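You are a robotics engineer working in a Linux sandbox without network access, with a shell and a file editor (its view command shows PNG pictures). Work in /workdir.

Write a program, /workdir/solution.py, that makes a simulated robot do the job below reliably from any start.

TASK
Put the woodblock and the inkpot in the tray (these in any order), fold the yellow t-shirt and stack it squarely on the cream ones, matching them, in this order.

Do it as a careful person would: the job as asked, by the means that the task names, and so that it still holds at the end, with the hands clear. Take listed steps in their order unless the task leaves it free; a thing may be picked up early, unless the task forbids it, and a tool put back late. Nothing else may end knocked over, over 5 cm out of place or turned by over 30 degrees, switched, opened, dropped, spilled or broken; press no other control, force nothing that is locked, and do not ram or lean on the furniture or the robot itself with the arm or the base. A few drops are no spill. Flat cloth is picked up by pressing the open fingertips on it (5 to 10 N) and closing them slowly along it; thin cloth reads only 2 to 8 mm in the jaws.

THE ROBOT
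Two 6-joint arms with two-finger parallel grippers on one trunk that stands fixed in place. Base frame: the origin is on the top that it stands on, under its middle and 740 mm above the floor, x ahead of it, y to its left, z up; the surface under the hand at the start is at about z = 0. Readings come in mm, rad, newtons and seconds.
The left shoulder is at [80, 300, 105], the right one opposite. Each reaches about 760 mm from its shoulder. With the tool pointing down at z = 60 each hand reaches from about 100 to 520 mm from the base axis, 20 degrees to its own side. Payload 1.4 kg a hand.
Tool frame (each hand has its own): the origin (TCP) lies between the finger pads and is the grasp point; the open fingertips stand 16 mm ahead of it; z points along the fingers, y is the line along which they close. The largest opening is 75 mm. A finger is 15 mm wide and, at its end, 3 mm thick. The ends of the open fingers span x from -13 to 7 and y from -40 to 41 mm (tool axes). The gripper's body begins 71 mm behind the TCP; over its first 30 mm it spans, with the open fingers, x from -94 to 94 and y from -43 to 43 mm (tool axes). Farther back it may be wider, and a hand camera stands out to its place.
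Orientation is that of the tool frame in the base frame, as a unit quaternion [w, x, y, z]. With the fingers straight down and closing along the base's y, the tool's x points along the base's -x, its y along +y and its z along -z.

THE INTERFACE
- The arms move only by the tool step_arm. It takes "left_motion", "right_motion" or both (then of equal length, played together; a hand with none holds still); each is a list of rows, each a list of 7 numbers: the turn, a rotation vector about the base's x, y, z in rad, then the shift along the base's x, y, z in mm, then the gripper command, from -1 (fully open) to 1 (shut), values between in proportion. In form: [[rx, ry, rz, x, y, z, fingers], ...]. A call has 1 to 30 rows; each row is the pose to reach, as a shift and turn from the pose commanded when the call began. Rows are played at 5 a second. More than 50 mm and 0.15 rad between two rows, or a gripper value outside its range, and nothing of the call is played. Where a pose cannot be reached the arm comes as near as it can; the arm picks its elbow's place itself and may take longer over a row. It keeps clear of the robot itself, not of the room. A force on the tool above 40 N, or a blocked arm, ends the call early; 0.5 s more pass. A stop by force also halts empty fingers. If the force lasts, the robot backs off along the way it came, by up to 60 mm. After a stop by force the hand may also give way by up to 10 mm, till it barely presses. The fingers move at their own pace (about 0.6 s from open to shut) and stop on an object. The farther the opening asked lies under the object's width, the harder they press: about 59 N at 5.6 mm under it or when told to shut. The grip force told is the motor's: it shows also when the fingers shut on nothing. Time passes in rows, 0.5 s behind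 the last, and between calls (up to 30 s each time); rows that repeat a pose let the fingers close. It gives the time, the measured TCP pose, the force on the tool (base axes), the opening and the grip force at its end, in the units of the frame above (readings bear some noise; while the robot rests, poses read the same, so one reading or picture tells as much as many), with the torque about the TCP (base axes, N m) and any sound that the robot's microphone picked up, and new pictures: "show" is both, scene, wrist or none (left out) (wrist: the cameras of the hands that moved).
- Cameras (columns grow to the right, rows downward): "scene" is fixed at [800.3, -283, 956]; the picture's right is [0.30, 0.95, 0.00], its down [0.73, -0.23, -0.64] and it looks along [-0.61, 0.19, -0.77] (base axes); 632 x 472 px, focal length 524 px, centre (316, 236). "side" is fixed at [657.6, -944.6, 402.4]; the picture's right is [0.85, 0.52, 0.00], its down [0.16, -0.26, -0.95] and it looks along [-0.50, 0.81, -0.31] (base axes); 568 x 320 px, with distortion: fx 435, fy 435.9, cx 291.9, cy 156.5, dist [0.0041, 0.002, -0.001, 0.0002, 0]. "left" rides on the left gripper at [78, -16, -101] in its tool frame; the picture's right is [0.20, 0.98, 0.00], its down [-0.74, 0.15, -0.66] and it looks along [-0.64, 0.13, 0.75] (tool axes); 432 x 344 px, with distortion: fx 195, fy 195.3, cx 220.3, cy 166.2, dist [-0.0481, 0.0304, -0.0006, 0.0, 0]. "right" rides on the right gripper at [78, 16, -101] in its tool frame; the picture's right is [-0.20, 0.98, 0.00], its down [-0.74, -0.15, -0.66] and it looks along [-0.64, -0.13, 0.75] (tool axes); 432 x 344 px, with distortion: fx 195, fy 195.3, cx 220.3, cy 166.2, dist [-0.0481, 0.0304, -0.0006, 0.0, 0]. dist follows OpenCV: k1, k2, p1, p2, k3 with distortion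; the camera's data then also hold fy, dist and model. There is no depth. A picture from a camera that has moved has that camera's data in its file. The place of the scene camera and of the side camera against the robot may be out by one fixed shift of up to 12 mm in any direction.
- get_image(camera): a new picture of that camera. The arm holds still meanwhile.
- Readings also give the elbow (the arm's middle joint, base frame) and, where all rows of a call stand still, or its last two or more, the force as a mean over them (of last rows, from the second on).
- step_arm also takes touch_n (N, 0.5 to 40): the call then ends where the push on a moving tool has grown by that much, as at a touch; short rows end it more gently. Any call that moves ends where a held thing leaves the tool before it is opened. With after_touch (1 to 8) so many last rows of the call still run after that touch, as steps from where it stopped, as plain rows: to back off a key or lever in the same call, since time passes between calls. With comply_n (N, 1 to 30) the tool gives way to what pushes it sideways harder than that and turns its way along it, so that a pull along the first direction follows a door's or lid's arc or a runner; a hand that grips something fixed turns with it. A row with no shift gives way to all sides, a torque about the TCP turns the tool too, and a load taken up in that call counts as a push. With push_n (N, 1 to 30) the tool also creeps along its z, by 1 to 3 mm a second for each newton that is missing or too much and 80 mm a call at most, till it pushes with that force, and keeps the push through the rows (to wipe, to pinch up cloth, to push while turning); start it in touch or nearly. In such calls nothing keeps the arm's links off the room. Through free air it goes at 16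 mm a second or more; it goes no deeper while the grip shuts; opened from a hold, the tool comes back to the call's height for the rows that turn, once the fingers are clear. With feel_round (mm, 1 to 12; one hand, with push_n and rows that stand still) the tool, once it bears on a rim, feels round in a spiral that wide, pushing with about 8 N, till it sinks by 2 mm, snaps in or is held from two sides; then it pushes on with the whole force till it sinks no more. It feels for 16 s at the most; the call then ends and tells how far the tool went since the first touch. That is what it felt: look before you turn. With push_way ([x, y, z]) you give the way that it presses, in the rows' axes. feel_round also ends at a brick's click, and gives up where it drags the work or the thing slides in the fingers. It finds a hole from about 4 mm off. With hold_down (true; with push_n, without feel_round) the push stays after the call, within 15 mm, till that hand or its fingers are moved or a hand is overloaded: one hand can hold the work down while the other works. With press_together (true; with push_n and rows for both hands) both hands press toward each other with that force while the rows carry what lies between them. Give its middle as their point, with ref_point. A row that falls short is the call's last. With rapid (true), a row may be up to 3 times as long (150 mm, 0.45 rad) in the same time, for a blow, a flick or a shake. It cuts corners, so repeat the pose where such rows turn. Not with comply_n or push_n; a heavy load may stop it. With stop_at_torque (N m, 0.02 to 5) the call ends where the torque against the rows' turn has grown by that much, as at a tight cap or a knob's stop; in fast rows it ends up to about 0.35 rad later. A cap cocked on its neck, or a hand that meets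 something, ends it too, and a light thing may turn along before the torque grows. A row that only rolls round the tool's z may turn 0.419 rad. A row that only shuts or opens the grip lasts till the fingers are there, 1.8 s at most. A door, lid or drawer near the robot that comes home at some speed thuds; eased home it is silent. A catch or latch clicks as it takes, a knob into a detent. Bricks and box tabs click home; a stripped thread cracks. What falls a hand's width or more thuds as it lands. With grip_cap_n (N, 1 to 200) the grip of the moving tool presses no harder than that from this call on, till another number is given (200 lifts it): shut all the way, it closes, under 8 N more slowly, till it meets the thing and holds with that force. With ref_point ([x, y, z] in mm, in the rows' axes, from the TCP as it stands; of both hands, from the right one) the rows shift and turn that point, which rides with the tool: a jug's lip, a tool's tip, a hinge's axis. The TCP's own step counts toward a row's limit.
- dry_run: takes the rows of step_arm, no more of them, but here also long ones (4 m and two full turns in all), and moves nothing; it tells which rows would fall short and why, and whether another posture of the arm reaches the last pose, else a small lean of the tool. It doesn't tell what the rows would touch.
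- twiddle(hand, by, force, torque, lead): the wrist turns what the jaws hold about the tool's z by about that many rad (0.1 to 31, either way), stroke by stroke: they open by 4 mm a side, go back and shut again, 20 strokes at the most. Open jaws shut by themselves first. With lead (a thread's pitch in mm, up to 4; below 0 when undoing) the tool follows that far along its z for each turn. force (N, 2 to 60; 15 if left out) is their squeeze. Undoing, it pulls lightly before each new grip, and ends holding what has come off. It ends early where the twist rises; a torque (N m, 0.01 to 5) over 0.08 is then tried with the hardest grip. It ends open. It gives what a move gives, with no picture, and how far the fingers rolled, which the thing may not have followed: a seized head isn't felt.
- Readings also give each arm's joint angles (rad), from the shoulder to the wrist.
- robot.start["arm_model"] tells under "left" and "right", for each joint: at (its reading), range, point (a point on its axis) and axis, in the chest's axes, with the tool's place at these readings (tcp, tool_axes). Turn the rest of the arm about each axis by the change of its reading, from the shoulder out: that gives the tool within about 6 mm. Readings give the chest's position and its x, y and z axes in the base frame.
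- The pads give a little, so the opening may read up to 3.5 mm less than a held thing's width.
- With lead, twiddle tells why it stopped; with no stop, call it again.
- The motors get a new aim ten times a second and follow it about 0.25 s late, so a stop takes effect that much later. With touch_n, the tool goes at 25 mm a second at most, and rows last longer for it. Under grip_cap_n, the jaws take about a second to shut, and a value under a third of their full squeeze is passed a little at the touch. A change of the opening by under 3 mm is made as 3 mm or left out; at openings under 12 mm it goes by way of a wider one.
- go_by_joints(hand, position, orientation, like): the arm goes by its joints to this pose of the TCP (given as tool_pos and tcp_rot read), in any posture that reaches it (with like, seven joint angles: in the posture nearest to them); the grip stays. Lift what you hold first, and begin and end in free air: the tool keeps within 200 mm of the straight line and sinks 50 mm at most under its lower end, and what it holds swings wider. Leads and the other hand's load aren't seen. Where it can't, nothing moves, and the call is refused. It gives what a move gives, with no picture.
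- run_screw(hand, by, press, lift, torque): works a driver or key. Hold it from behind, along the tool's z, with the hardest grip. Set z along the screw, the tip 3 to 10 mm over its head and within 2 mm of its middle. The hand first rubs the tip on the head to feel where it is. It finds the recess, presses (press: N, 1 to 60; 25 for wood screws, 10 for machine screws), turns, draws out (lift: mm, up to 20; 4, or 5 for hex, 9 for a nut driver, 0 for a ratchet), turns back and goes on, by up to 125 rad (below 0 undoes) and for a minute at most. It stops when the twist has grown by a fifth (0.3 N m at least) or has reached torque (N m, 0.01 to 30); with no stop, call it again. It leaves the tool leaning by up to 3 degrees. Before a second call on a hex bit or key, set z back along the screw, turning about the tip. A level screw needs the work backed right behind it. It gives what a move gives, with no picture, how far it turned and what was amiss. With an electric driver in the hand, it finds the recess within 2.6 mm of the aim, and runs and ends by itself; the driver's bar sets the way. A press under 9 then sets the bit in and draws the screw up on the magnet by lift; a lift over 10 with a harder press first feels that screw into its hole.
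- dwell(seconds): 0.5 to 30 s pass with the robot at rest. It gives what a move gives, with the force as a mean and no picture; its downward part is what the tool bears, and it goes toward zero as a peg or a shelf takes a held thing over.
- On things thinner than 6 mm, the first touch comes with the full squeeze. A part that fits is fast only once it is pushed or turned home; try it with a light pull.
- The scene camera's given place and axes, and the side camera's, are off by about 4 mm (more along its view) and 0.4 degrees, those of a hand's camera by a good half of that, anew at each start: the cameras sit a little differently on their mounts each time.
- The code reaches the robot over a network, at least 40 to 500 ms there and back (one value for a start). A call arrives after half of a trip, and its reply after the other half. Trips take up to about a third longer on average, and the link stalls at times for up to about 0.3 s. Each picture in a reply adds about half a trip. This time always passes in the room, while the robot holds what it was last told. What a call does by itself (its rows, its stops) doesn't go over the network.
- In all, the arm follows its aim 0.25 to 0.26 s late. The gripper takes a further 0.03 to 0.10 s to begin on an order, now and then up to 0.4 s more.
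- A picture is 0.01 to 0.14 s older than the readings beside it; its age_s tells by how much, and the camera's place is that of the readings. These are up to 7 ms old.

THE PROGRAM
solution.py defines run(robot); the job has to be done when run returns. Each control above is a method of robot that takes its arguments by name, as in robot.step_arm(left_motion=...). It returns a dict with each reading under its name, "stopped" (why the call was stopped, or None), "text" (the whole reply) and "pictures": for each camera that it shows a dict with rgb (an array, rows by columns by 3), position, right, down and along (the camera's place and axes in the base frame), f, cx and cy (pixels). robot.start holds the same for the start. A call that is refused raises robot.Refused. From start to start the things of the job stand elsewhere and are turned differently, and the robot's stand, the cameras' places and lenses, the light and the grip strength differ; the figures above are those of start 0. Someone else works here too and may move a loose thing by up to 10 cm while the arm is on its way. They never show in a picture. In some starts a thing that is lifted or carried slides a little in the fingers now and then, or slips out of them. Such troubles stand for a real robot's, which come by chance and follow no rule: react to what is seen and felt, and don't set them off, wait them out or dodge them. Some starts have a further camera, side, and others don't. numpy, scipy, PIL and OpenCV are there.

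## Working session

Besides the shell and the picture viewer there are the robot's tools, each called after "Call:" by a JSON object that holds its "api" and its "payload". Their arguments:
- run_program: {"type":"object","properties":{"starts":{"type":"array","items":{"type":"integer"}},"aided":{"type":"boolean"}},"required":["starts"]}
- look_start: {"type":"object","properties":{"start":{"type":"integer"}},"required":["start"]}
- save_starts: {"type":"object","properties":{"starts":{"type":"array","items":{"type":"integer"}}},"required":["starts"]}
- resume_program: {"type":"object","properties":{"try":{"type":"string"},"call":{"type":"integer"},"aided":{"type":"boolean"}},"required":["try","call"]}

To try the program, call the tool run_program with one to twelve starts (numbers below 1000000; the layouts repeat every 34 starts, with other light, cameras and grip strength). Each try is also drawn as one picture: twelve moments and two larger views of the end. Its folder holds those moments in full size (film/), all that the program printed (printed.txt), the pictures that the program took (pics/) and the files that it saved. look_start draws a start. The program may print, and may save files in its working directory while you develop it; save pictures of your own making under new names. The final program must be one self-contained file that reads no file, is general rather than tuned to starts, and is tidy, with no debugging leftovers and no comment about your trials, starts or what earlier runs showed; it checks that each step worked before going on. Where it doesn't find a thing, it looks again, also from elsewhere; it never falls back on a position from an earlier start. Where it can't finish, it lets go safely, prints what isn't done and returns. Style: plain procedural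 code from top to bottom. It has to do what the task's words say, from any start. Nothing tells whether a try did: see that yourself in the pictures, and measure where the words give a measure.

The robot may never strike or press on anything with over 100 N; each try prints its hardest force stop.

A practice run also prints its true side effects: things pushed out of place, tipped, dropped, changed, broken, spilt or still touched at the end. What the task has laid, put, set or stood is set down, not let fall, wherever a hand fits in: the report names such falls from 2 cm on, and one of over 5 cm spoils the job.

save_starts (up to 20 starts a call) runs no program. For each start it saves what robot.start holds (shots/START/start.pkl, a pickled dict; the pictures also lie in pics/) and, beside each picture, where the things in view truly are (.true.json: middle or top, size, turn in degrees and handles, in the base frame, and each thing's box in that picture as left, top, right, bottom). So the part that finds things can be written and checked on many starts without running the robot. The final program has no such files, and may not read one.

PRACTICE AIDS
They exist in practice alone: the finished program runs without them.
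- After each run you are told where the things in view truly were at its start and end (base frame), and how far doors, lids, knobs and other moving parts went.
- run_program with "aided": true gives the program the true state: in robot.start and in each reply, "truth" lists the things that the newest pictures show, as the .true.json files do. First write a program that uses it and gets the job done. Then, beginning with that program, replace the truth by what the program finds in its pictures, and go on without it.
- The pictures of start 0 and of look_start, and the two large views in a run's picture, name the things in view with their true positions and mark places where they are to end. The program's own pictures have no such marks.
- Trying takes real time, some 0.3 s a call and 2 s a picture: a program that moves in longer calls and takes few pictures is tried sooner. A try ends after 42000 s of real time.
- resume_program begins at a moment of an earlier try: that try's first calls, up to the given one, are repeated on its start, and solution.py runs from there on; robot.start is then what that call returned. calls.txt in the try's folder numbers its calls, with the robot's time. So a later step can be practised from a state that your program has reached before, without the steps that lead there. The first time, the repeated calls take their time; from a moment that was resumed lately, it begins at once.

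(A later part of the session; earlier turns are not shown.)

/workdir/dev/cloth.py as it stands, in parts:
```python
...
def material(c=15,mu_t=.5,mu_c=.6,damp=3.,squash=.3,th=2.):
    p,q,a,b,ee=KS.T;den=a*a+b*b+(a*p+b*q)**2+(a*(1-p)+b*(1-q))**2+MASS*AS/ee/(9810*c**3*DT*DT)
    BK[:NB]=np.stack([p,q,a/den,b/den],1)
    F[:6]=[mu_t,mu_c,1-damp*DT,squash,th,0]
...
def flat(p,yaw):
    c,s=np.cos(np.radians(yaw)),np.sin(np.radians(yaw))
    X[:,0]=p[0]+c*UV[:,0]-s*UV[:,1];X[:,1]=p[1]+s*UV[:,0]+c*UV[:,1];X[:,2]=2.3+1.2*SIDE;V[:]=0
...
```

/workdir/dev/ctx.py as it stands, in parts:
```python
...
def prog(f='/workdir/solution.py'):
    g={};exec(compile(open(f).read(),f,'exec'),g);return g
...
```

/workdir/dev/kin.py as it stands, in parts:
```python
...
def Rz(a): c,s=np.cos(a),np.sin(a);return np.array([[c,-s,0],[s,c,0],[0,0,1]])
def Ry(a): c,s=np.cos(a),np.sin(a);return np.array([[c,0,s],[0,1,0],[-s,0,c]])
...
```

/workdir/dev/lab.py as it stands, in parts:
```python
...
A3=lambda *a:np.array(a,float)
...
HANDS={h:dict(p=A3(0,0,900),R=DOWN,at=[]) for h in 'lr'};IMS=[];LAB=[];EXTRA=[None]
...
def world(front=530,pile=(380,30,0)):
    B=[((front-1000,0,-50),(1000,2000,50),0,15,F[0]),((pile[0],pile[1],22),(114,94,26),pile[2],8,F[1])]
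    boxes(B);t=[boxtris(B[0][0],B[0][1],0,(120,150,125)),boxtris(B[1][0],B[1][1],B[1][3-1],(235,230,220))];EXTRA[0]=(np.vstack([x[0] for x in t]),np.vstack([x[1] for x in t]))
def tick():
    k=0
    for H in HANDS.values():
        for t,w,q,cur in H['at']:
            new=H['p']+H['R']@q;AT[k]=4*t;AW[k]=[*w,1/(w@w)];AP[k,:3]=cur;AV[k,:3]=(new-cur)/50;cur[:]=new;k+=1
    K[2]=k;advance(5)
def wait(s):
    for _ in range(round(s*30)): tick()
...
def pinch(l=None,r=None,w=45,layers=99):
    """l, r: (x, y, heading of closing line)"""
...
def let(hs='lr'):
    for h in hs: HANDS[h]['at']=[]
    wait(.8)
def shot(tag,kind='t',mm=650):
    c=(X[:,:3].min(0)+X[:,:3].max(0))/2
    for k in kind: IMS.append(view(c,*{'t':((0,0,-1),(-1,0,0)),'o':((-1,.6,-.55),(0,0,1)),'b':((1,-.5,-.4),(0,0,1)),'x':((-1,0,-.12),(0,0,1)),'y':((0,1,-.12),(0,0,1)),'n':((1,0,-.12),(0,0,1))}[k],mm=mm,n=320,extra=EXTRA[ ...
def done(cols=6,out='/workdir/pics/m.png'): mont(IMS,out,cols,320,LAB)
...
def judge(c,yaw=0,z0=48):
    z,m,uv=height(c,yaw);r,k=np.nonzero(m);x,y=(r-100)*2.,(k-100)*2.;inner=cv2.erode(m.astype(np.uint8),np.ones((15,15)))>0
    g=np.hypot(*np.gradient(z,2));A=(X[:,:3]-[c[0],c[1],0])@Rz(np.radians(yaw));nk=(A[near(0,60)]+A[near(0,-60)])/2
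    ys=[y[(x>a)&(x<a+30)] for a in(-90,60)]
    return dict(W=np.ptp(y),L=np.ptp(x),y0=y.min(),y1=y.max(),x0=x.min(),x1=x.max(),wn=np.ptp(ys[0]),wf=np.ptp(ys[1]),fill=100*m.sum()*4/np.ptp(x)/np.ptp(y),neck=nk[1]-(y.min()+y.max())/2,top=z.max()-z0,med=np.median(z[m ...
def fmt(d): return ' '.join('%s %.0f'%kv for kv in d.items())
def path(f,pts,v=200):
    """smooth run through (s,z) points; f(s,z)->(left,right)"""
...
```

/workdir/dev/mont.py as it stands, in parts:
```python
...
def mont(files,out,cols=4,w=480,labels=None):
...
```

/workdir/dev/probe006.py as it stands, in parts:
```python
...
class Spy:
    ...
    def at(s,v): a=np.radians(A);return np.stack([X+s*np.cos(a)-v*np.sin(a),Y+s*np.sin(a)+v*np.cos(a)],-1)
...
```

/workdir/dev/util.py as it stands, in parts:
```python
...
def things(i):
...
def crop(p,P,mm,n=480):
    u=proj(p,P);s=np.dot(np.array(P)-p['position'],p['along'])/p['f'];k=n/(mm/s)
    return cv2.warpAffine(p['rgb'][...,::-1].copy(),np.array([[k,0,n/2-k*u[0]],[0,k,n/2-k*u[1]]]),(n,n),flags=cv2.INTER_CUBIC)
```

```bash
cd /workdir; cat dev/sim.py dev/util.py dev/ctx.py dev/mont.py; ls runs runs/006* | head -60
```

```text
"""stand-in robot: kinematics, lag, the local cloth and flat-shaded pictures"""
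import sys,os,pickle,json,time,numpy as np,cv2
sys.path.insert(0,'/workdir/dev')
import util,kin,lab,cloth
from lab import HANDS as LH,A3,tick,boxtris,X,V,at
from kin import Rot,Rz
HS=('left','right')
CLOTH=not os.environ.get('NOCLOTH')
class Sim:
    class Refused(Exception): pass
    def __init__(s,i,g):
        s.g=g;s.s0=util.start(i);s.T=util.things(i);s.t=0;s.n=0;s.i=i;s.ims=[];s.dragged=False;s.held={};s.worst={}
        s.c={h:(np.array(s.s0[h+'_tool_pos']),Rot.from_quat(np.roll(s.s0[h+'_tcp_rot'],-1)).as_matrix(),75.) for h in HS}
        b=s.T['stock board'];p=s.T['cream1'];s.front=480 if b['centre'][0]<310 else 530 if b['centre'][0]<355 else 580
        cloth.material(*[(15,.5,.6),(13,.8,.4),(17,.4,.8)][int(os.environ.get('MAT',0))])
        lab.world(s.front,(*p['centre'][:2],p['yaw']-90));s.err=np.random.RandomState(i).randn(3)*[6,6,2]
        cloth.flat(np.array(s.T['yellow t-shirt']['centre'][:2])-[100,0],0);c=X[:,:2].mean(0);X[:,:2]=c+(X[:,:2]-c)*.5
        for h in LH.values(): h['at']=[]
        s.start=s.rep(['scene','left','right'])
    def balls(s,h): p,R,_=s.c[h];return s.g['arm_shape'](h,p+16*R[:,2],R)[1]
    def picture(s,name):
        c={k:v for k,v in s.s0['pictures'][name].items() if k!='rgb'};H,W=s.s0['pictures'][name]['rgb'].shape[:2]
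        if name in HS:
            p,R,_=s.c[name];p0=np.array(s.s0[name+'_tool_pos']);R0=Rot.from_quat(np.roll(s.s0[name+'_tcp_rot'],-1)).as_matrix();M=R@R0.T
            c.update(position=p+M@(c['position']-p0),**{k:M@c[k] for k in('right','down','along')})
        c['dist']=None;t=dict(c);t['position']=c['position']+(s.err if name=='scene' else 0)
        def project(A): d=A-t['position'];z=d@t['along'];return np.c_[util.proj(t,A),np.where(z>5,1/np.maximum(z,1),-1)]
        B=[]
        for n,col in(('stock board',(205,170,120)),('cream1',(235,230,215)),('cream0',(235,230,215)),('tray',(70,100,160)),('inkpot',(50,110,75)),('woodblock',(205,165,115))):
            x=s.T[n];B.append(boxtris(np.array(x['centre']),np.array(x['size'])/2,x['yaw'],col))
        im,m,z=cloth.draw(project,t['position'],W,H,(np.vstack([b[0] for b in B]),np.vstack([b[1] for b in B])))
        v,u=np.mgrid[:H,:W];ray=((u-t['cx'])/t['f'])[...,None]*t['right']+((v-t['cy'])/t.get('fy',t['f']))[...,None]*t['down']+t['along']
        P=t['position']+ray*(t['position'][2]/np.maximum(-ray[...,2],1e-3))[...,None];im[~m]=np.where((P[...,0]<s.front)[...,None],(132,142,126),(110,75,50))[~m]
        for h in HS:
            if h==name: continue
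            for b,r in zip(s.balls(h),s.g['RADII']):
                q=project(b[None])[0]
                if q[2]>0: im[((u-q[0])**2+(v-q[1])**2<(r*t['f']*q[2])**2)&(z<q[2])]=(55,55,58)
        c['rgb']=np.clip(im,0,255).astype(np.uint8);return c
    def rep(s,cams=(),text=''):
        r=dict(time_s=s.t,stopped=None,text=text,pictures={c:s.picture(c) for c in cams})
        for h,(p,R,w) in s.c.items():
            r[h+'_tool_pos']=list(p);r[h+'_tcp_rot']=list(np.roll(Rot.from_matrix(R).as_quat(),1));r[h+'_force']=[0,0,0];r[h+'_mean force']=[0,0,0]
            r[h+'_grip_width']=max(w,min(s.T[s.held[h][0]]['size'][:2])-2 if h in s.held else 4 if LH[h[0]]['at'] or not(CLOTH and s.dragged) else 0)
        y=s.T['yellow t-shirt']
        if s.dragged:
            rect=cv2.boxPoints(cv2.minAreaRect(X[:,:2].astype(np.float32)))
            y=dict(name=y['name'],centre=X[:,:3].mean(0).tolist(),own_corners=[at(*a).round().tolist() for a in((440,-166),(440,166),(150,222),(150,-222))],neck=((at(0,60)+at(0,-60)+at(12,0))/3).tolist(),top_z=float(X[:,2].max()),corners=[[*map(float,q),0] for q in rect])
        r['truth']=[x for n,x in s.T.items() if n!='yellow t-shirt']+[y]
        if 'scene' in cams or 'side' in cams: tg=s.g.get('TAG',[s.n])[0];lab.shot('','x' if 'hang' in tg else 't',520);s.ims.append((tg,lab.IMS[-1] if 'scene' in cams else None))
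        return r
    def get_image(s,camera): s.t+=.3;return s.rep([camera])
    def dry_run(s,**k): return s.rep()
    def grab(s,h,p,R,w):
        z0=p[2]+16*R[2,2];c0=p+16*R[:,2];H=LH[h[0]];J=[];ex=R[:,0]*[1,1,0];ex/=np.linalg.norm(ex);ey=R[:,1];up=A3(0,0,1)
        for x in(-6,5):
            for k in(-1,0,1):
                c=c0+x*ex+k*w/2*ey;hs=cloth.hits(c);n=len(hs)
                for j,(z,t,wt) in enumerate(hs):
                    cur=A3(c[0],c[1],z);m=n-1-j;q1=c0+x*ex+(k*(1.6+2.2*m)*ey+(1.5+2*m)*up if k else (w/2-1+2.2*m)*up);qp=c+(1.2+2.1*m)*up
                    a=[t,wt,R.T@(cur-p),cur];H['at'].append(a);J.append((a,a[2].copy(),R.T@(q1-p),R.T@(qp-p),k))
        return J
    def step_arm(s,left_motion=None,right_motion=None,rapid=False,push_n=None,show='none',**kw):
        s.n+=1;M={h:m for h,m in zip(HS,(left_motion,right_motion)) if m};n=len(left_motion or right_motion);text='';tag=s.g.get('TAG',[s.n])[0]
        assert all(len(m)==n for m in M.values()) and 1<=n<=30 and not(rapid and push_n)
        seq={}
        for h,m in M.items():
            p0,R0,w0=s.c[h];seq[h]=[s.c[h]];k=3 if rapid else 1
            for row in m:
                p=p0+row[3:6];R=Rot.from_rotvec(row[:3]).as_matrix()@R0;lp,lR,_=seq[h][-1]
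                assert np.linalg.norm(p-lp)<=50*k and Rot.from_matrix(R@lR.T).magnitude()<=.15*k and abs(row[6])<=1,(h,tag,np.linalg.norm(p-lp),Rot.from_matrix(R@lR.T).magnitude(),row[6])
                q,mg=kin.ik(h,p,R)
                if mg<0: s.worst[tag,h,'unreach']=min(s.worst.get((tag,h,'unreach'),0),round(mg,2))
                dq=np.abs(q-kin.ik(h,lp,lR)[0]).max()
                if dq>.62: s.worst[tag,h,'jump']=max(s.worst.get((tag,h,'jump'),0),round(dq,2))
                seq[h].append((p,R,37.5*(1-row[6])))
        for k in range(1,n+1):
            for h in M: s.c[h]=seq[h][k]
            d=s.g['gap'](s.balls('left'),s.g['RADII'],s.balls('right'),s.g['RADII'])
            if d<15: s.worst[tag,'gap']=min(s.worst.get((tag,'gap'),99),round(d))
        live=CLOTH and s.dragged
        for h in M:
            p,R,w=s.c[h];tip=p+16*R[:,2]
            if h in s.held:
                nm,off,dy=s.held[h];s.T[nm]['centre']=(tip+R@off).tolist();s.T[nm]['yaw']=dy+np.degrees(np.arctan2(R[1,1],R[0,1]))
                if w>20: del s.held[h];s.T[nm]['centre'][2]=10+s.T[nm]['size'][2]/2
            elif w<1 and not push_n and seq[h][0][2]>20:
                for nm in('inkpot','woodblock'):
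                    if np.linalg.norm(tip-s.T[nm]['centre'])<30: s.held[h]=(nm,R.T@(s.T[nm]['centre']-tip),s.T[nm]['yaw']-np.degrees(np.arctan2(R[1,1],R[0,1])))
        if push_n:
            J=[]
            for h in M:
                p,R,w=s.c[h];p=p.copy();p[2]=-16*R[2,2]+(48 if s.g['in_frame'](np.array([*s.T['cream1']['centre'][:2],0]),p).__abs__().max()<112 and abs(p[1]-s.T['cream1']['centre'][1])<105 else 0);s.c[h]=(p,R,w);LH[h[0]].update(p=p,R=R)
                if live and w<1: J+=s.grab(h,p,R,seq[h][0][2])
            for u in np.arange(1,7)/6*live:
                for a,q0,q1,qp,k in J: a[2][:]=q0+(qp-q0)*u
                if live: tick()
            for u in np.arange(1,25)/24*live:
                for a,q0,q1,qp,k in J: a[2][:]=qp+(q1-qp)*(u if k else np.sqrt(1-(1-u)**2))
                if live: tick()
        elif live and any(LH[h[0]]['at'] for h in HS):
            ts=np.clip((np.arange(1,6*n+16)[:,None]-np.arange(3,11))/6,0,n)
            for T in ts:
                for h in M:
                    p=np.mean([seq[h][min(int(t),n-1)][0]*(1-(t-min(int(t),n-1)))+seq[h][min(int(t),n-1)+1][0]*(t-min(int(t),n-1)) for t in T],0);t=T.mean();k=min(int(t),n-1)
                    R=Rot.from_rotvec(Rot.from_matrix(seq[h][k+1][1]@seq[h][k][1].T).as_rotvec()*(t-k)).as_matrix()@seq[h][k][1];LH[h[0]].update(p=p,R=R)
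                    if seq[h][k][2]>15: LH[h[0]]['at']=[]
                tick()
        if not s.dragged and 'right' in M and seq['right'][0][2]<1 and s.c['right'][2]>15:
            s.dragged=True;tip=s.c['right'][0];f='/tmp/dragged.npy'
            if not os.path.exists(f):
                lab.world(2000,(-900,0,0));cloth.flat((0,0),0);lab.wait(.5);lab.pinch((400,120,0),(400,-120,0));lab.go((330,90,250),(330,-90,250));lab.go((260,60,50),(260,-100,50));lab.let();lab.wait(1);lab.save(f);p=s.T['cream1'];lab.world(s.front,(*p['centre'][:2],p['yaw']-90))
            lab.load(f);X[:,:2]-=(at(0,56)+at(0,-56))[:2]/2;X[:,:3]=X[:,:3]@Rz(np.radians(-10)).T+[tip[0]-110,tip[1]-205,0]
        if not CLOTH and s.dragged and len(M)==2 and seq['right'][0][2]<1 and s.c['right'][2]>15:
            a,b=[s.c[h][0] for h in HS];ang=np.arctan2(*(a-b)[1::-1])-np.pi/2;cloth.flat((0,0),0);X[:,0]=np.minimum(X[:,0],436-X[:,0])-44;X[:,1]=np.clip(X[:,1],-190,190);X[:,:3]=X[:,:3]@Rz(ang).T+(a+b)/2*[1,1,0]
        s.t+=n*.2+.8
        return s.rep({'both':['scene',*M],'scene':['scene'],'wrist':list(M),'none':[]}[show],text)
if __name__=='__main__':
    from mont import mont
    src=open('/workdir/solution.py').read();os.makedirs('/tmp/fk%d'%os.getpid(),exist_ok=True);os.chdir('/tmp/fk%d'%os.getpid());ims=[];labs=[]
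    for i in map(int,sys.argv[1:]):
        g={};exec(compile(src,'solution.py','exec'),g);f=Sim(i,g);t=time.time()
        if os.environ.get('Q'): g['print']=lambda *a,**k:print(*a) if a[0] in('TROUBLE','O') else None
        g['run'](f);p=f.T['cream1']
        print('start',i,'time',round(f.t,1),'calls',f.n,'cpu',round(time.time()-t,1),f.worst,lab.fmt(lab.judge(p['centre'],p['yaw']-90)) if CLOTH and np.median(X[:,2])>45 else '')
        print('   strain',{(e['tag'],h[0]):max(v) for e in g.get('LOG',[]) for h,v in (e['strain'] or {}).items() if max(v)>2.5})
        for tg,im in f.ims:
            if tg in os.environ.get('TAGS','look3 hang2').split() and im is not None: ims.append(im);labs.append('%d %s'%(i,tg))
        if CLOTH: lab.shot('end','t',330);ims.append(lab.IMS[-1]);labs.append('end');k=-len(ims)%4;ims+=[0*ims[-1]]*k;labs+=['']*k
    if CLOTH: mont(ims,os.environ.get('OUT','/workdir/pics/m.png'),4,240,labs)
    os.system('rm -rf /tmp/fk%d'%os.getpid())
import pickle,json,numpy as np,cv2
def proj(p,P):
    d=np.asarray(P,float)-np.array(p['position']);x=d@p['right'];y=d@p['down'];z=d@p['along']
    x,y=x/z,y/z
    if p.get('dist') is not None:
        k1,k2,p1,p2,k3=p['dist'];r=x*x+y*y;s=1+k1*r+k2*r*r+k3*r**3
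        x,y=x*s+2*p1*x*y+p2*(r+2*x*x),y*s+p1*(r+2*y*y)+2*p2*x*y
    return np.stack([p['f']*x+p['cx'],p.get('fy',p['f'])*y+p['cy']],-1)
def start(i): return pickle.load(open(f'/workdir/shots/{i}/start.pkl','rb'))
def things(i):
    T={}
    for c in ['side','left','right','scene']:
        for x in json.load(open(f'/workdir/shots/{i}/pics/000_{c}.true.json'))['things']:
            n=x['name']
            if n=='tray' and 'top' in x: n='traytop'
            if n.startswith('folded'): n='cream%d'%(x['centre'][2]>30)
            T[n]=x
    return T
def load(f):
    p=json.load(open(f[:-4]+'.json'));p['rgb']=cv2.imread(f)[...,::-1].copy()
    for k in ('position','right','down','along'):p[k]=np.array(p[k])
    return p
import glob
def topview(p,x0=0,x1=620,y0=-800,y1=200,z=3,s=1.):
    X,Y=np.meshgrid(np.arange(x0,x1,s),np.arange(y0,y1,s),indexing='ij')
    uv=proj(p,np.stack([X,Y,z+0*X],-1)).astype(np.float32)
    return cv2.remap(p['rgb'][...,::-1].copy(),uv[...,0],uv[...,1],cv2.INTER_CUBIC)
def log(run,i): return pickle.load(open(f'/workdir/runs/{run:03d}_start{i}/log.pkl','rb'))
def pics(run,i,tag,cam):
    """files of the pictures that camera took in calls with this tag"""
    L=log(run,i);fs=sorted(glob.glob(f'/workdir/runs/{run:03d}_start{i}/pics/*_{cam}.png'))
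    tags=[e['tag'] for e in L if cam in e['r']['cams']]
    return [f for f,t in zip(fs,tags) if t==tag]
def yel(e): return ([x for x in e['r'].get('truth') or [] if x['name'].startswith('yel')] or [None])[0]
def crop(p,P,mm,n=480):
    u=proj(p,P);s=np.dot(np.array(P)-p['position'],p['along'])/p['f'];k=n/(mm/s)
    return cv2.warpAffine(p['rgb'][...,::-1].copy(),np.array([[k,0,n/2-k*u[0]],[0,k,n/2-k*u[1]]]),(n,n),flags=cv2.INTER_CUBIC)
"""the program's functions, with the readings of a logged call"""
import sys;sys.path.insert(0,'/workdir/dev');import util,numpy as np,cv2,glob
from mont import mont
def prog(f='/workdir/solution.py'):
    g={};exec(compile(open(f).read(),f,'exec'),g);return g
def at(g,run,i,tag,k=-1):
    """sets now[] to the state after that call; returns the log entry"""
    L=util.log(run,i);idx=[n for n,e in enumerate(L) if e['tag']==tag and (e['r']['cams'] or 'left_tool_pos' in e['r'])][k];now=g['now'];now.clear()
    for e in L[:idx+1]: now.update({a:b for a,b in e['r'].items() if a!='cams'})
    pics={}
    for cam in L[idx]['r']['cams']:
        fs=sorted(glob.glob(f'/workdir/runs/{run:03d}_start{i}/pics/*_{cam}.png'));n=sum(cam in e['r']['cams'] for e in L[:idx])
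        pics[cam]=dict(L[idx]['r']['cams'][cam],rgb=cv2.imread(fs[n])[...,::-1].copy())
    now['pictures']=pics;now['opening']=L[idx].get('opening');return L[idx]
import sys,cv2,numpy as np
def mont(files,out,cols=4,w=480,labels=None):
    ims=[]
    for k,f in enumerate(files):
        im=cv2.imread(f) if isinstance(f,str) else f
        im=cv2.resize(im,(w,int(w*im.shape[0]/im.shape[1])),interpolation=cv2.INTER_CUBIC if w>im.shape[1] else cv2.INTER_AREA)
        t=labels[k] if labels else (f.split('/')[-3][-8:]+' '+f.split('/')[-1][:-4] if isinstance(f,str) else str(k))
        cv2.putText(im,t,(3,13),0,.45,(0,0,0),3);cv2.putText(im,t,(3,13),0,.45,(255,255,255),1)
        ims.append(im)
    rows=[]
    for k in range(0,len(ims),cols):
        r=ims[k:k+cols];h=max(i.shape[0] for i in r)
        r=[np.pad(i,((0,h-i.shape[0]),(0,0),(0,0))) for i in r]
        r=np.hstack(r);rows.append(np.pad(r,((0,0),(0,cols*w-r.shape[1]),(0,0))))
    cv2.imwrite(out,np.vstack(rows))
if __name__=='__main__':
    mont(sys.argv[3:],'/workdir/pics/m.png',int(sys.argv[1]),int(sys.argv[2]))
runs:
003_start8
004_start0
004_start1
004_start10
004_start15
004_start17
004_start19
004_start22
004_start24
004_start28
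004_start29
004_start6
004_start8
005_start0
005_start1
005_start11
005_start13
005_start15
005_start17
005_start19
005_start22
005_start28
005_start3
005_start6
005_start8
006_start1
006_start13
006_start15
006_start17
006_start18
006_start19
006_start24
006_start25
006_start26
006_start3
006_start6
006_start9

runs/006_start1:
calls.txt
film
film.png
log.pkl
pics
printed.txt
solution.py

runs/006_start13:
calls.txt
film
film.png
log.pkl
pics
printed.txt
solution.py

runs/006_start15:
calls.txt
film
```

```bash
cd /workdir/dev; cat > /tmp/v1.py <<'E'
import sys;sys.path.insert(0,'/workdir/dev')
from ctx import *
g=prog('/workdir/dev/probe006.py');ims=[];labs=[]
for i in (19,15,1):
    L=util.log(6,i);N={n[0]:n[1:] for e in L[::-1] for n in e.get('notes',[]) if isinstance(n[0],str)}
    T=util.things(i)
    for tag,k,cam,P,mm in (('look2',0,'scene',None,620),('hang',-1,'side','h',600),('look3',0,'scene',None,480),('look4',0,'scene',None,380)):
        e=at(g,6,i,tag,k);p=g['now']['pictures'][cam];y=util.yel(e)
        c=np.array(y['centre']) if y else np.array([*N['O'][0][:2],220])
        ims.append(util.crop(p,c,mm,420));labs.append('%d %s'%(i,tag))
mont(ims,'/workdir/pics/m.png',4,420,labs)
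E
python3 /tmp/v1.py
```

```text
(no output)
```

View /workdir/pics/m.png

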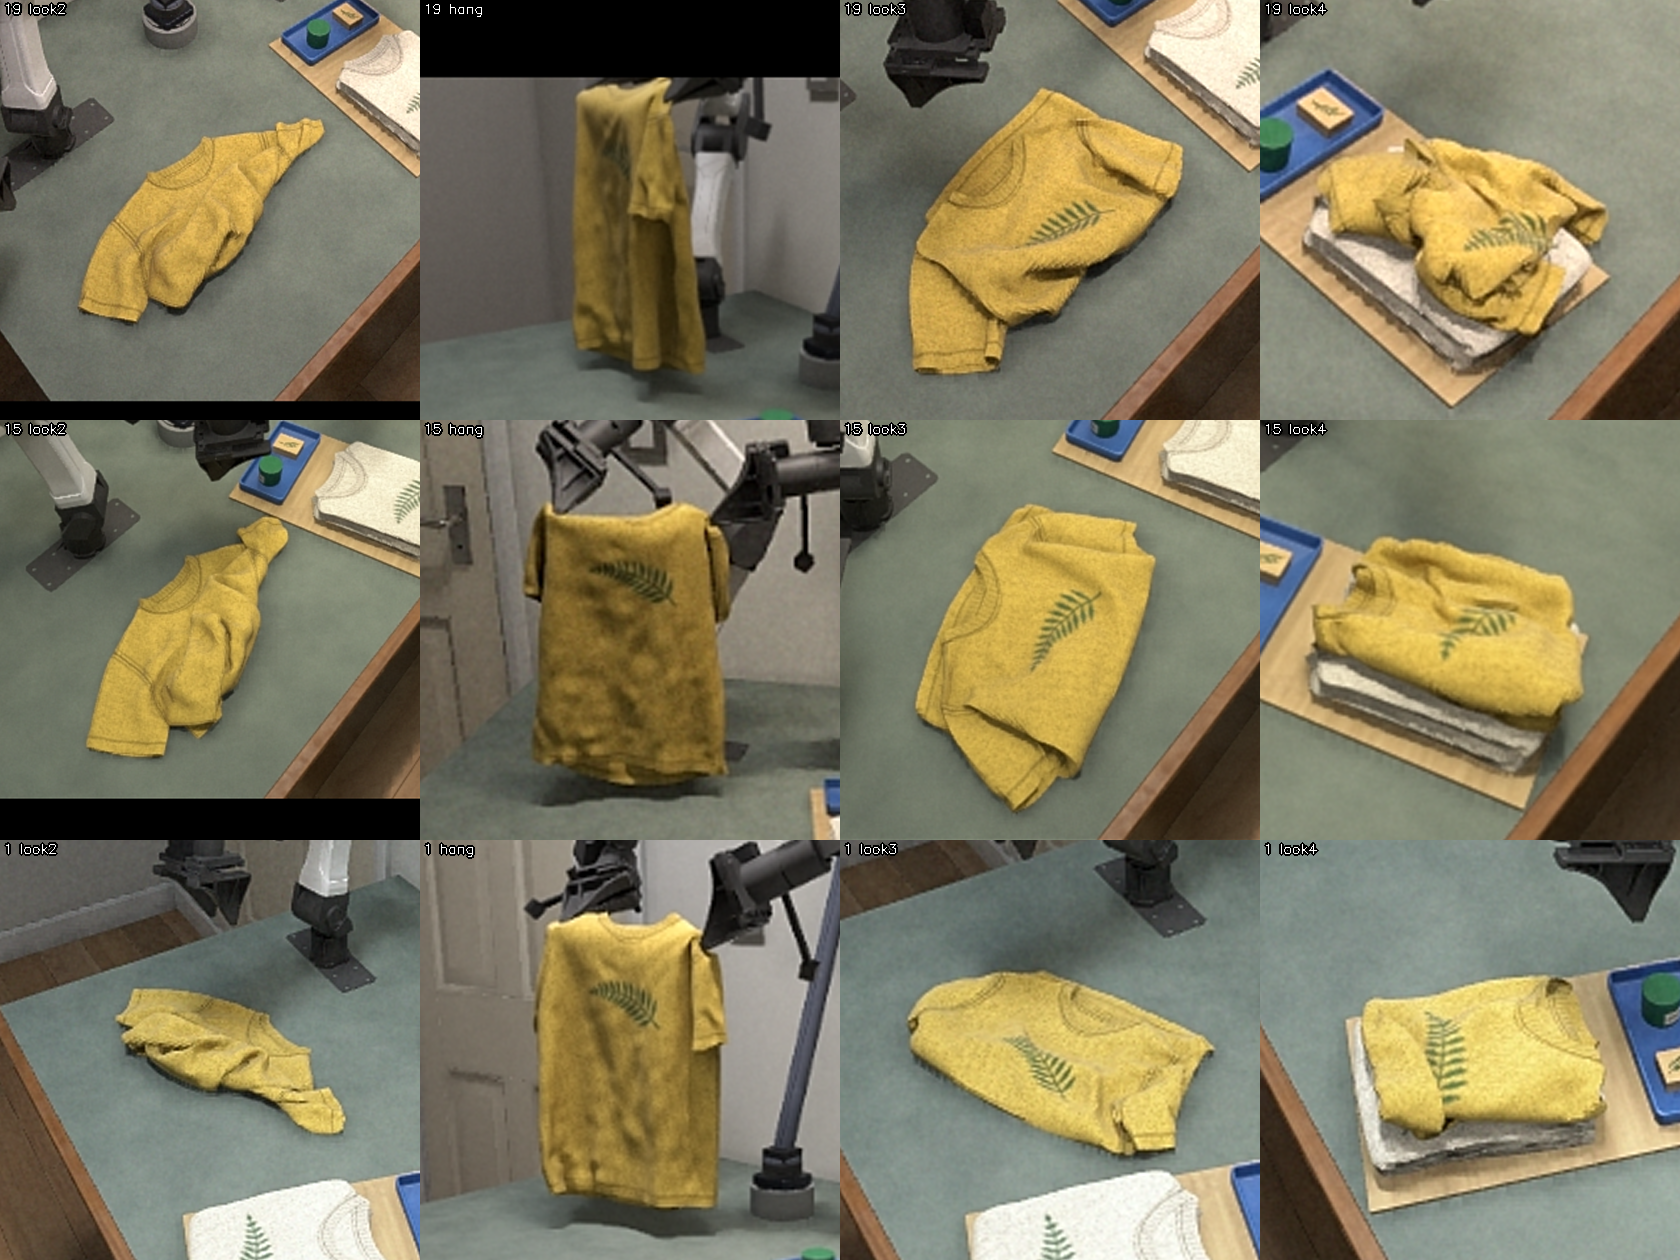

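View /workdir/start0/pics/000_scene.png

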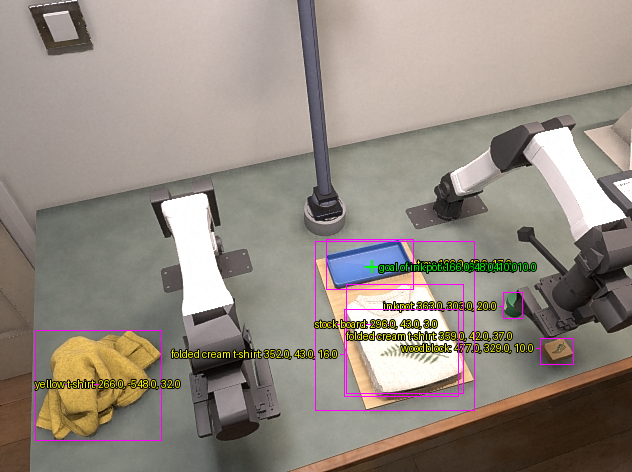

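```bash
cd /workdir/dev
cat > t6.py <<'E'
"""sides first: variants"""
from lab import *
import sys,os
MAT=[(15,.5,.6),(12,.6,.6),(17,.4,.8)];mi=int(sys.argv[1]);material(*MAT[mi]);px,py=400,0
def run(x0,y0,pts,v=220,z0=0):
    """pts: (s,z,half separation,lean,twist)"""
    pts=np.array(pts,float);d=np.r_[0,np.cumsum(np.linalg.norm(np.diff(pts*[1,1,1,1,1.2],axis=0),axis=1)+1e-3)];n=int(d[-1]/v*30)+1
    Q=np.stack([np.interp(np.r_[np.zeros(5),np.linspace(0,d[-1],n),np.full(5,d[-1])],d,pts[:,k]) for k in range(5)],1)
    Q=np.stack([np.convolve(Q[:,k],np.ones(6)/6,'valid') for k in range(5)],1)
    for s,z,h,ln,tw in Q:
        for k,sg in(('l',1),('r',-1)):
            H=HANDS[k];H['R']=Ry(-np.radians(ln))@Rz(np.radians(tw*sg))@H['R0'];H['p']=A3(x0+s,y0+sg*h,z+z0)-16*H['R'][:,2]
        tick()
def grab(x,y,v,w=32,hd=0):
    pinch((x,y+v,hd),(x,y-v,-hd),w=w)
    for H in HANDS.values(): H['R0']=H['R']
def zlay(h,tw=0,tw2=None,h0=None):
    tw2=tw if tw2 is None else tw2;h0=h0 or h
    run(px-114,py,[(60,430,h0,50,tw),(0,440,h0,50,tw)],z0=48);wait(1);shot('hang','n',520)
    run(px-114,py,[(0,440,h0,50,tw),(25,385,h0,50,tw),(255,178,h,30,tw2),(255,175,h,30,tw2)],z0=48);shot('mid','b',450)
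    run(px-114,py,[(255,175,h,30,tw2),(50,25,h,0,tw2),(40,14,h,0,tw2)],z0=48);let();wait(.5)
for name in sys.argv[2:]:
    world(2000,(-900,0,0));flat((px-114,py),0);wait(.5);x=px-114
    if name[0]=='R':
        v=90;tw=float(name[1:]);grab(x+36,py,v);run(x,py,[(36,0,v,0,0),(60,200,v,0,0),(60,260,v,0,tw),(60,430,v,50,tw),(60,478,v,50,tw)]);shot(name,'b',520);world(2000,(px,py,0));zlay(v,tw)
    if name[0]=='T':
        v=92;tw=float(name[1:]);grab(x+36,py,v);run(x,py,[(36,0,v,0,0),(90,200,v,0,0),(90,200,30,0,tw),(90,165,25,0,tw),(60,90,45,0,tw),(30,20,v,0,tw),(25,8,v+2,0,tw)]);let();shot(name,'t',520)
        p=(at(25,90)+at(25,-90))/2;grab(p[0]+16,py,72,45);run(x,py,[(p[0]+16-x,0,72,0,0),(100,250,72,0,0),(60,478,72,50,0)]);world(2000,(px,py,0));zlay(72)
    shot(name,'t',330);print(mi,name,fmt(judge((px,py))))
done(4,'/tmp/o%d.png'%mi)
E
(python3 t6.py 0 R0 R90 R160 T0 T90 & python3 t6.py 1 R0 R90 R160 T0 T90; wait); python3 -c "
import cv2,numpy as np
a=np.hstack([cv2.imread('/tmp/o%d.png'%k) for k in (0,1)]);cv2.imwrite('/workdir/pics/m.png',cv2.resize(a,None,fx=.75,fy=.75,interpolation=cv2.INTER_AREA))"
```

```text
0 R0 W 356 L 234 y0 -176 y1 180 x0 -150 x1 84 wn 292 wf 318 fill 79 neck 1 top 21 med 7 sd 9 steep 10
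0 R90 W 322 L 224 y0 -164 y1 158 x0 -132 x1 92 wn 250 wf 314 fill 82 neck 3 top 39 med 8 sd 9 steep 11
0 R160 W 286 L 210 y0 -148 y1 138 x0 -110 x1 100 wn 230 wf 286 fill 86 neck 19 top 36 med 15 sd 7 steep 15
0 T0 W 300 L 240 y0 -142 y1 158 x0 -126 x1 114 wn 252 wf 294 fill 83 neck -15 top 38 med 10 sd 7 steep 17
0 T90 W 296 L 266 y0 -160 y1 136 x0 -134 x1 132 wn 262 wf 288 fill 82 neck 15 top 51 med 9 sd 13 steep 30
1 R0 W 358 L 216 y0 -174 y1 184 x0 -132 x1 84 wn 276 wf 324 fill 81 neck -4 top 19 med 7 sd 7 steep 5
1 R90 W 322 L 222 y0 -166 y1 156 x0 -136 x1 86 wn 278 wf 298 fill 82 neck 5 top 31 med 8 sd 9 steep 13
1 R160 W 280 L 214 y0 -142 y1 138 x0 -122 x1 92 wn 234 wf 280 fill 86 neck 5 top 40 med 18 sd 9 steep 43
1 T0 W 292 L 226 y0 -138 y1 154 x0 -106 x1 120 wn 236 wf 292 fill 85 neck -11 top 39 med 16 sd 8 steep 21
1 T90 W 296 L 234 y0 -152 y1 144 x0 -124 x1 110 wn 236 wf 288 fill 82 neck 2 top 44 med 13 sd 11 steep 26
```

View /workdir/pics/m.png

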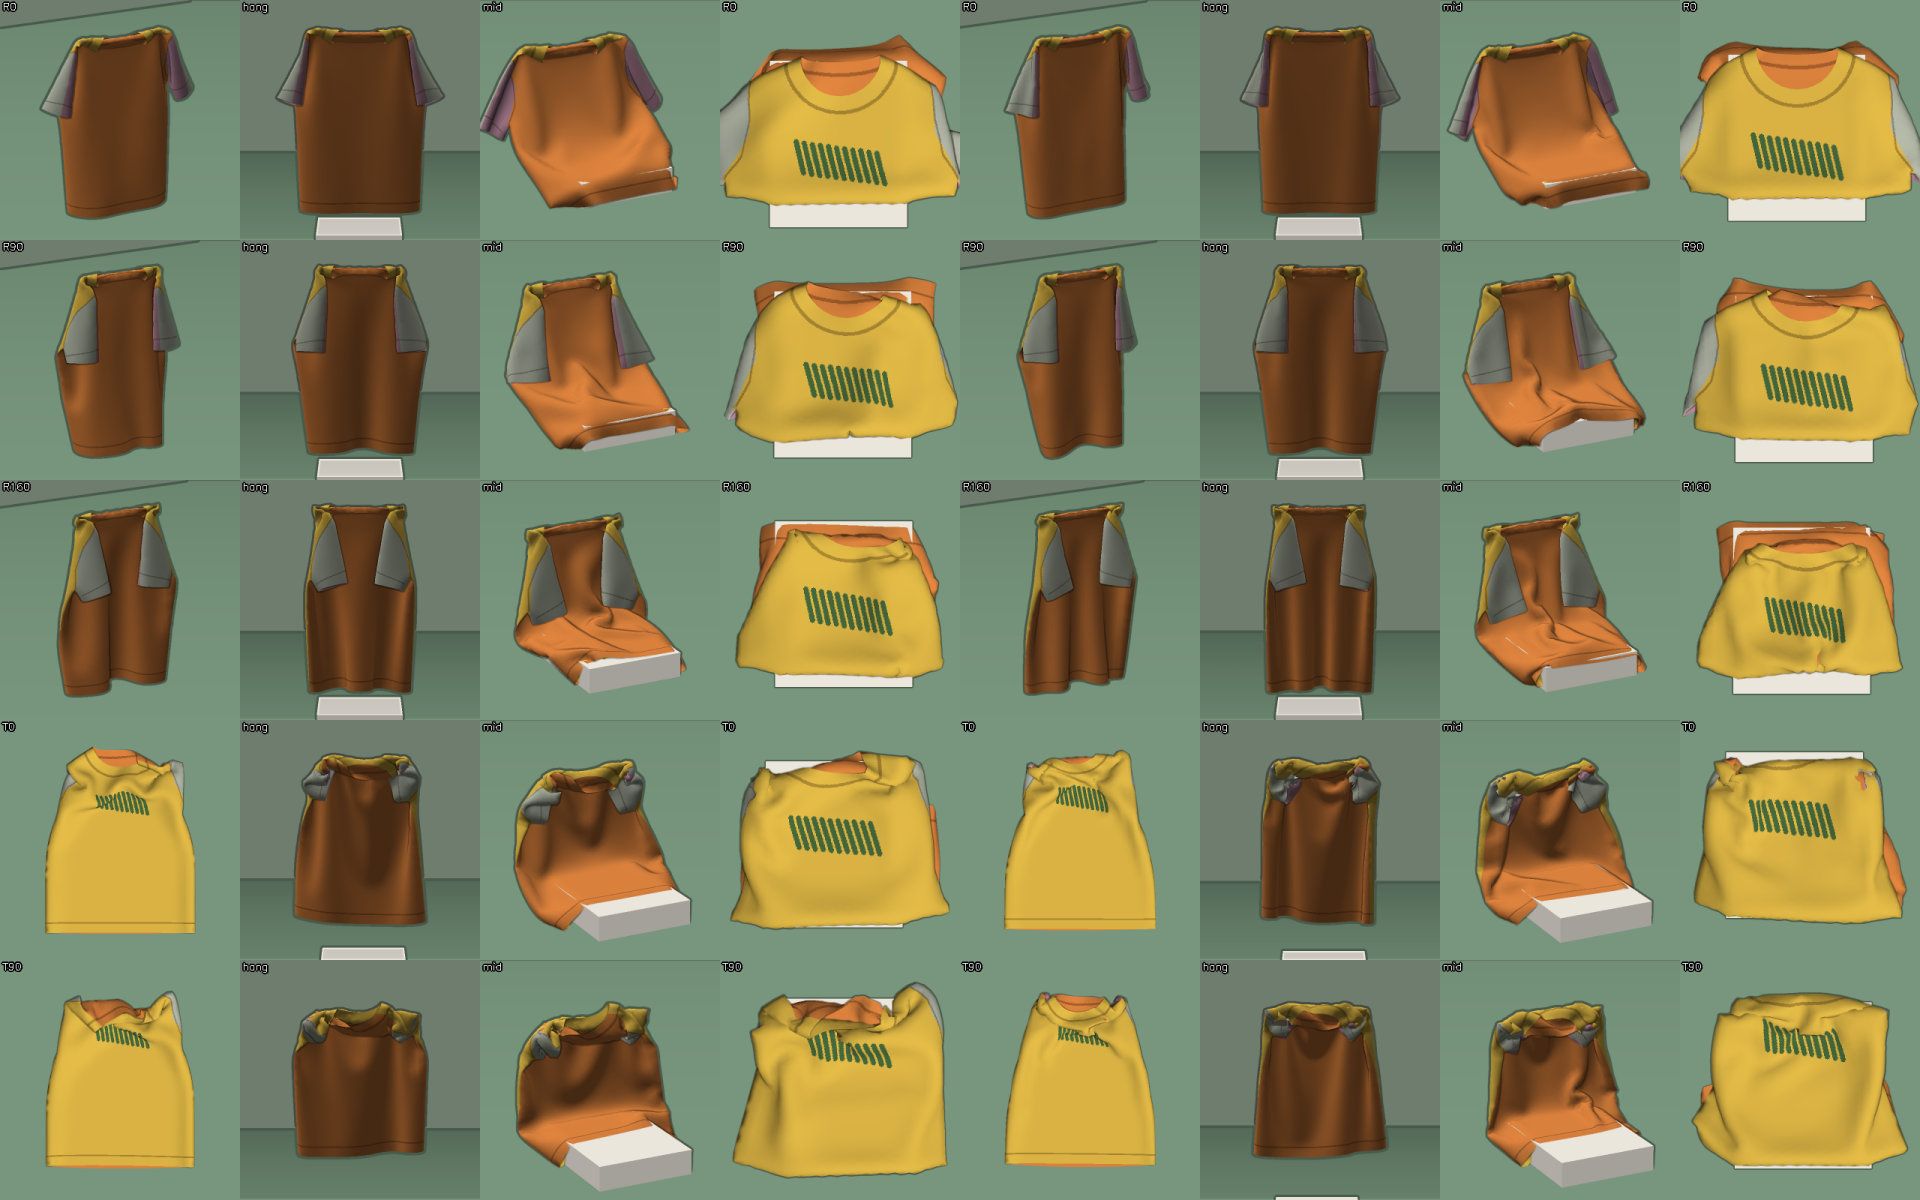

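```bash
cd /workdir/dev; cat > /tmp/v1.py <<'E'
import sys;sys.path.insert(0,'/workdir/dev')
from ctx import *
np.set_printoptions(precision=0,suppress=True,linewidth=200)
g=prog('/workdir/dev/probe006.py');ims=[];labs=[]
for i in (19,15,13,1,18):
    L=util.log(6,i);N={n[0]:n[1:] for e in L[::-1] for n in e.get('notes',[]) if isinstance(n[0],str)}
    O=N['O'][0]
    for tag,k,cam in (('hang',0,'scene'),('hang',-1,'side'),('hang',0,'left')):
        e=at(g,6,i,tag,k)
        if cam not in g['now']['pictures']: ims.append(np.zeros((380,380,3),np.uint8));labs.append('');continue
        p=g['now']['pictures'][cam];c=(g['tip_of']('left')+g['tip_of']('right'))/2-[0,0,190]
        ims.append(util.crop(p,c,520,380) if cam!='left' else p['rgb'][:,44:388,::-1].copy());labs.append('%d %s'%(i,cam))
    print(i,N['sep'] if 'sep' in N else '',[[*g['in_frame'](O,t[0]).round(),t[0][2]] for t in N['hang'][0]],np.array([[*g['in_frame'](O,c),c[2]] for c in N['hang'][1]]).tolist().__repr__()[:0],np.array([[*g['in_frame'](O,c),c[2]] for c in N['hang'][1]]).round().tolist())
ims=[ims[3*j+k] for k in range(3) for j in range(5)];labs=[labs[3*j+k] for k in range(3) for j in range(5)]
mont(ims,'/workdir/pics/m.png',5,380,labs)
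E
python3 /tmp/v1.py | sed 's/np.float64//g'
```

```text
19  [[(-58.0), (114.0), 410.0], [(-55.0), (-106.0), 429.0]]  [[6.0, -88.0, 36.0], [-77.0, 79.0, 42.0], [-41.0, 141.0, 279.0], [-57.0, -177.0, 301.0]]
15  [[(-52.0), (112.0), 412.0], [(-53.0), (-102.0), 429.0]]  [[-45.0, -161.0, 70.0], [-17.0, 114.0, 36.0], [-66.0, 132.0, 271.0], [-63.0, -154.0, 329.0]]
13  [[(-52.0), (108.0), 399.0], [(-50.0), (-89.0), 425.0]]  [[6.0, -137.0, 47.0], [-39.0, 76.0, 14.0], [-48.0, 136.0, 258.0], [-112.0, -77.0, 302.0]]
1  [[(-54.0), (114.0), 418.0], [(-58.0), (-103.0), 430.0]]  [[6.0, -102.0, 56.0], [-63.0, 125.0, 44.0], [-64.0, 145.0, 291.0], [-96.0, -150.0, 316.0]]
18  [[(-51.0), (100.0), 411.0], [(-59.0), (-94.0), 428.0]]  [[-8.0, -158.0, 74.0], [-45.0, 86.0, 26.0], [-61.0, 120.0, 269.0], [-125.0, -141.0, 336.0]]
```

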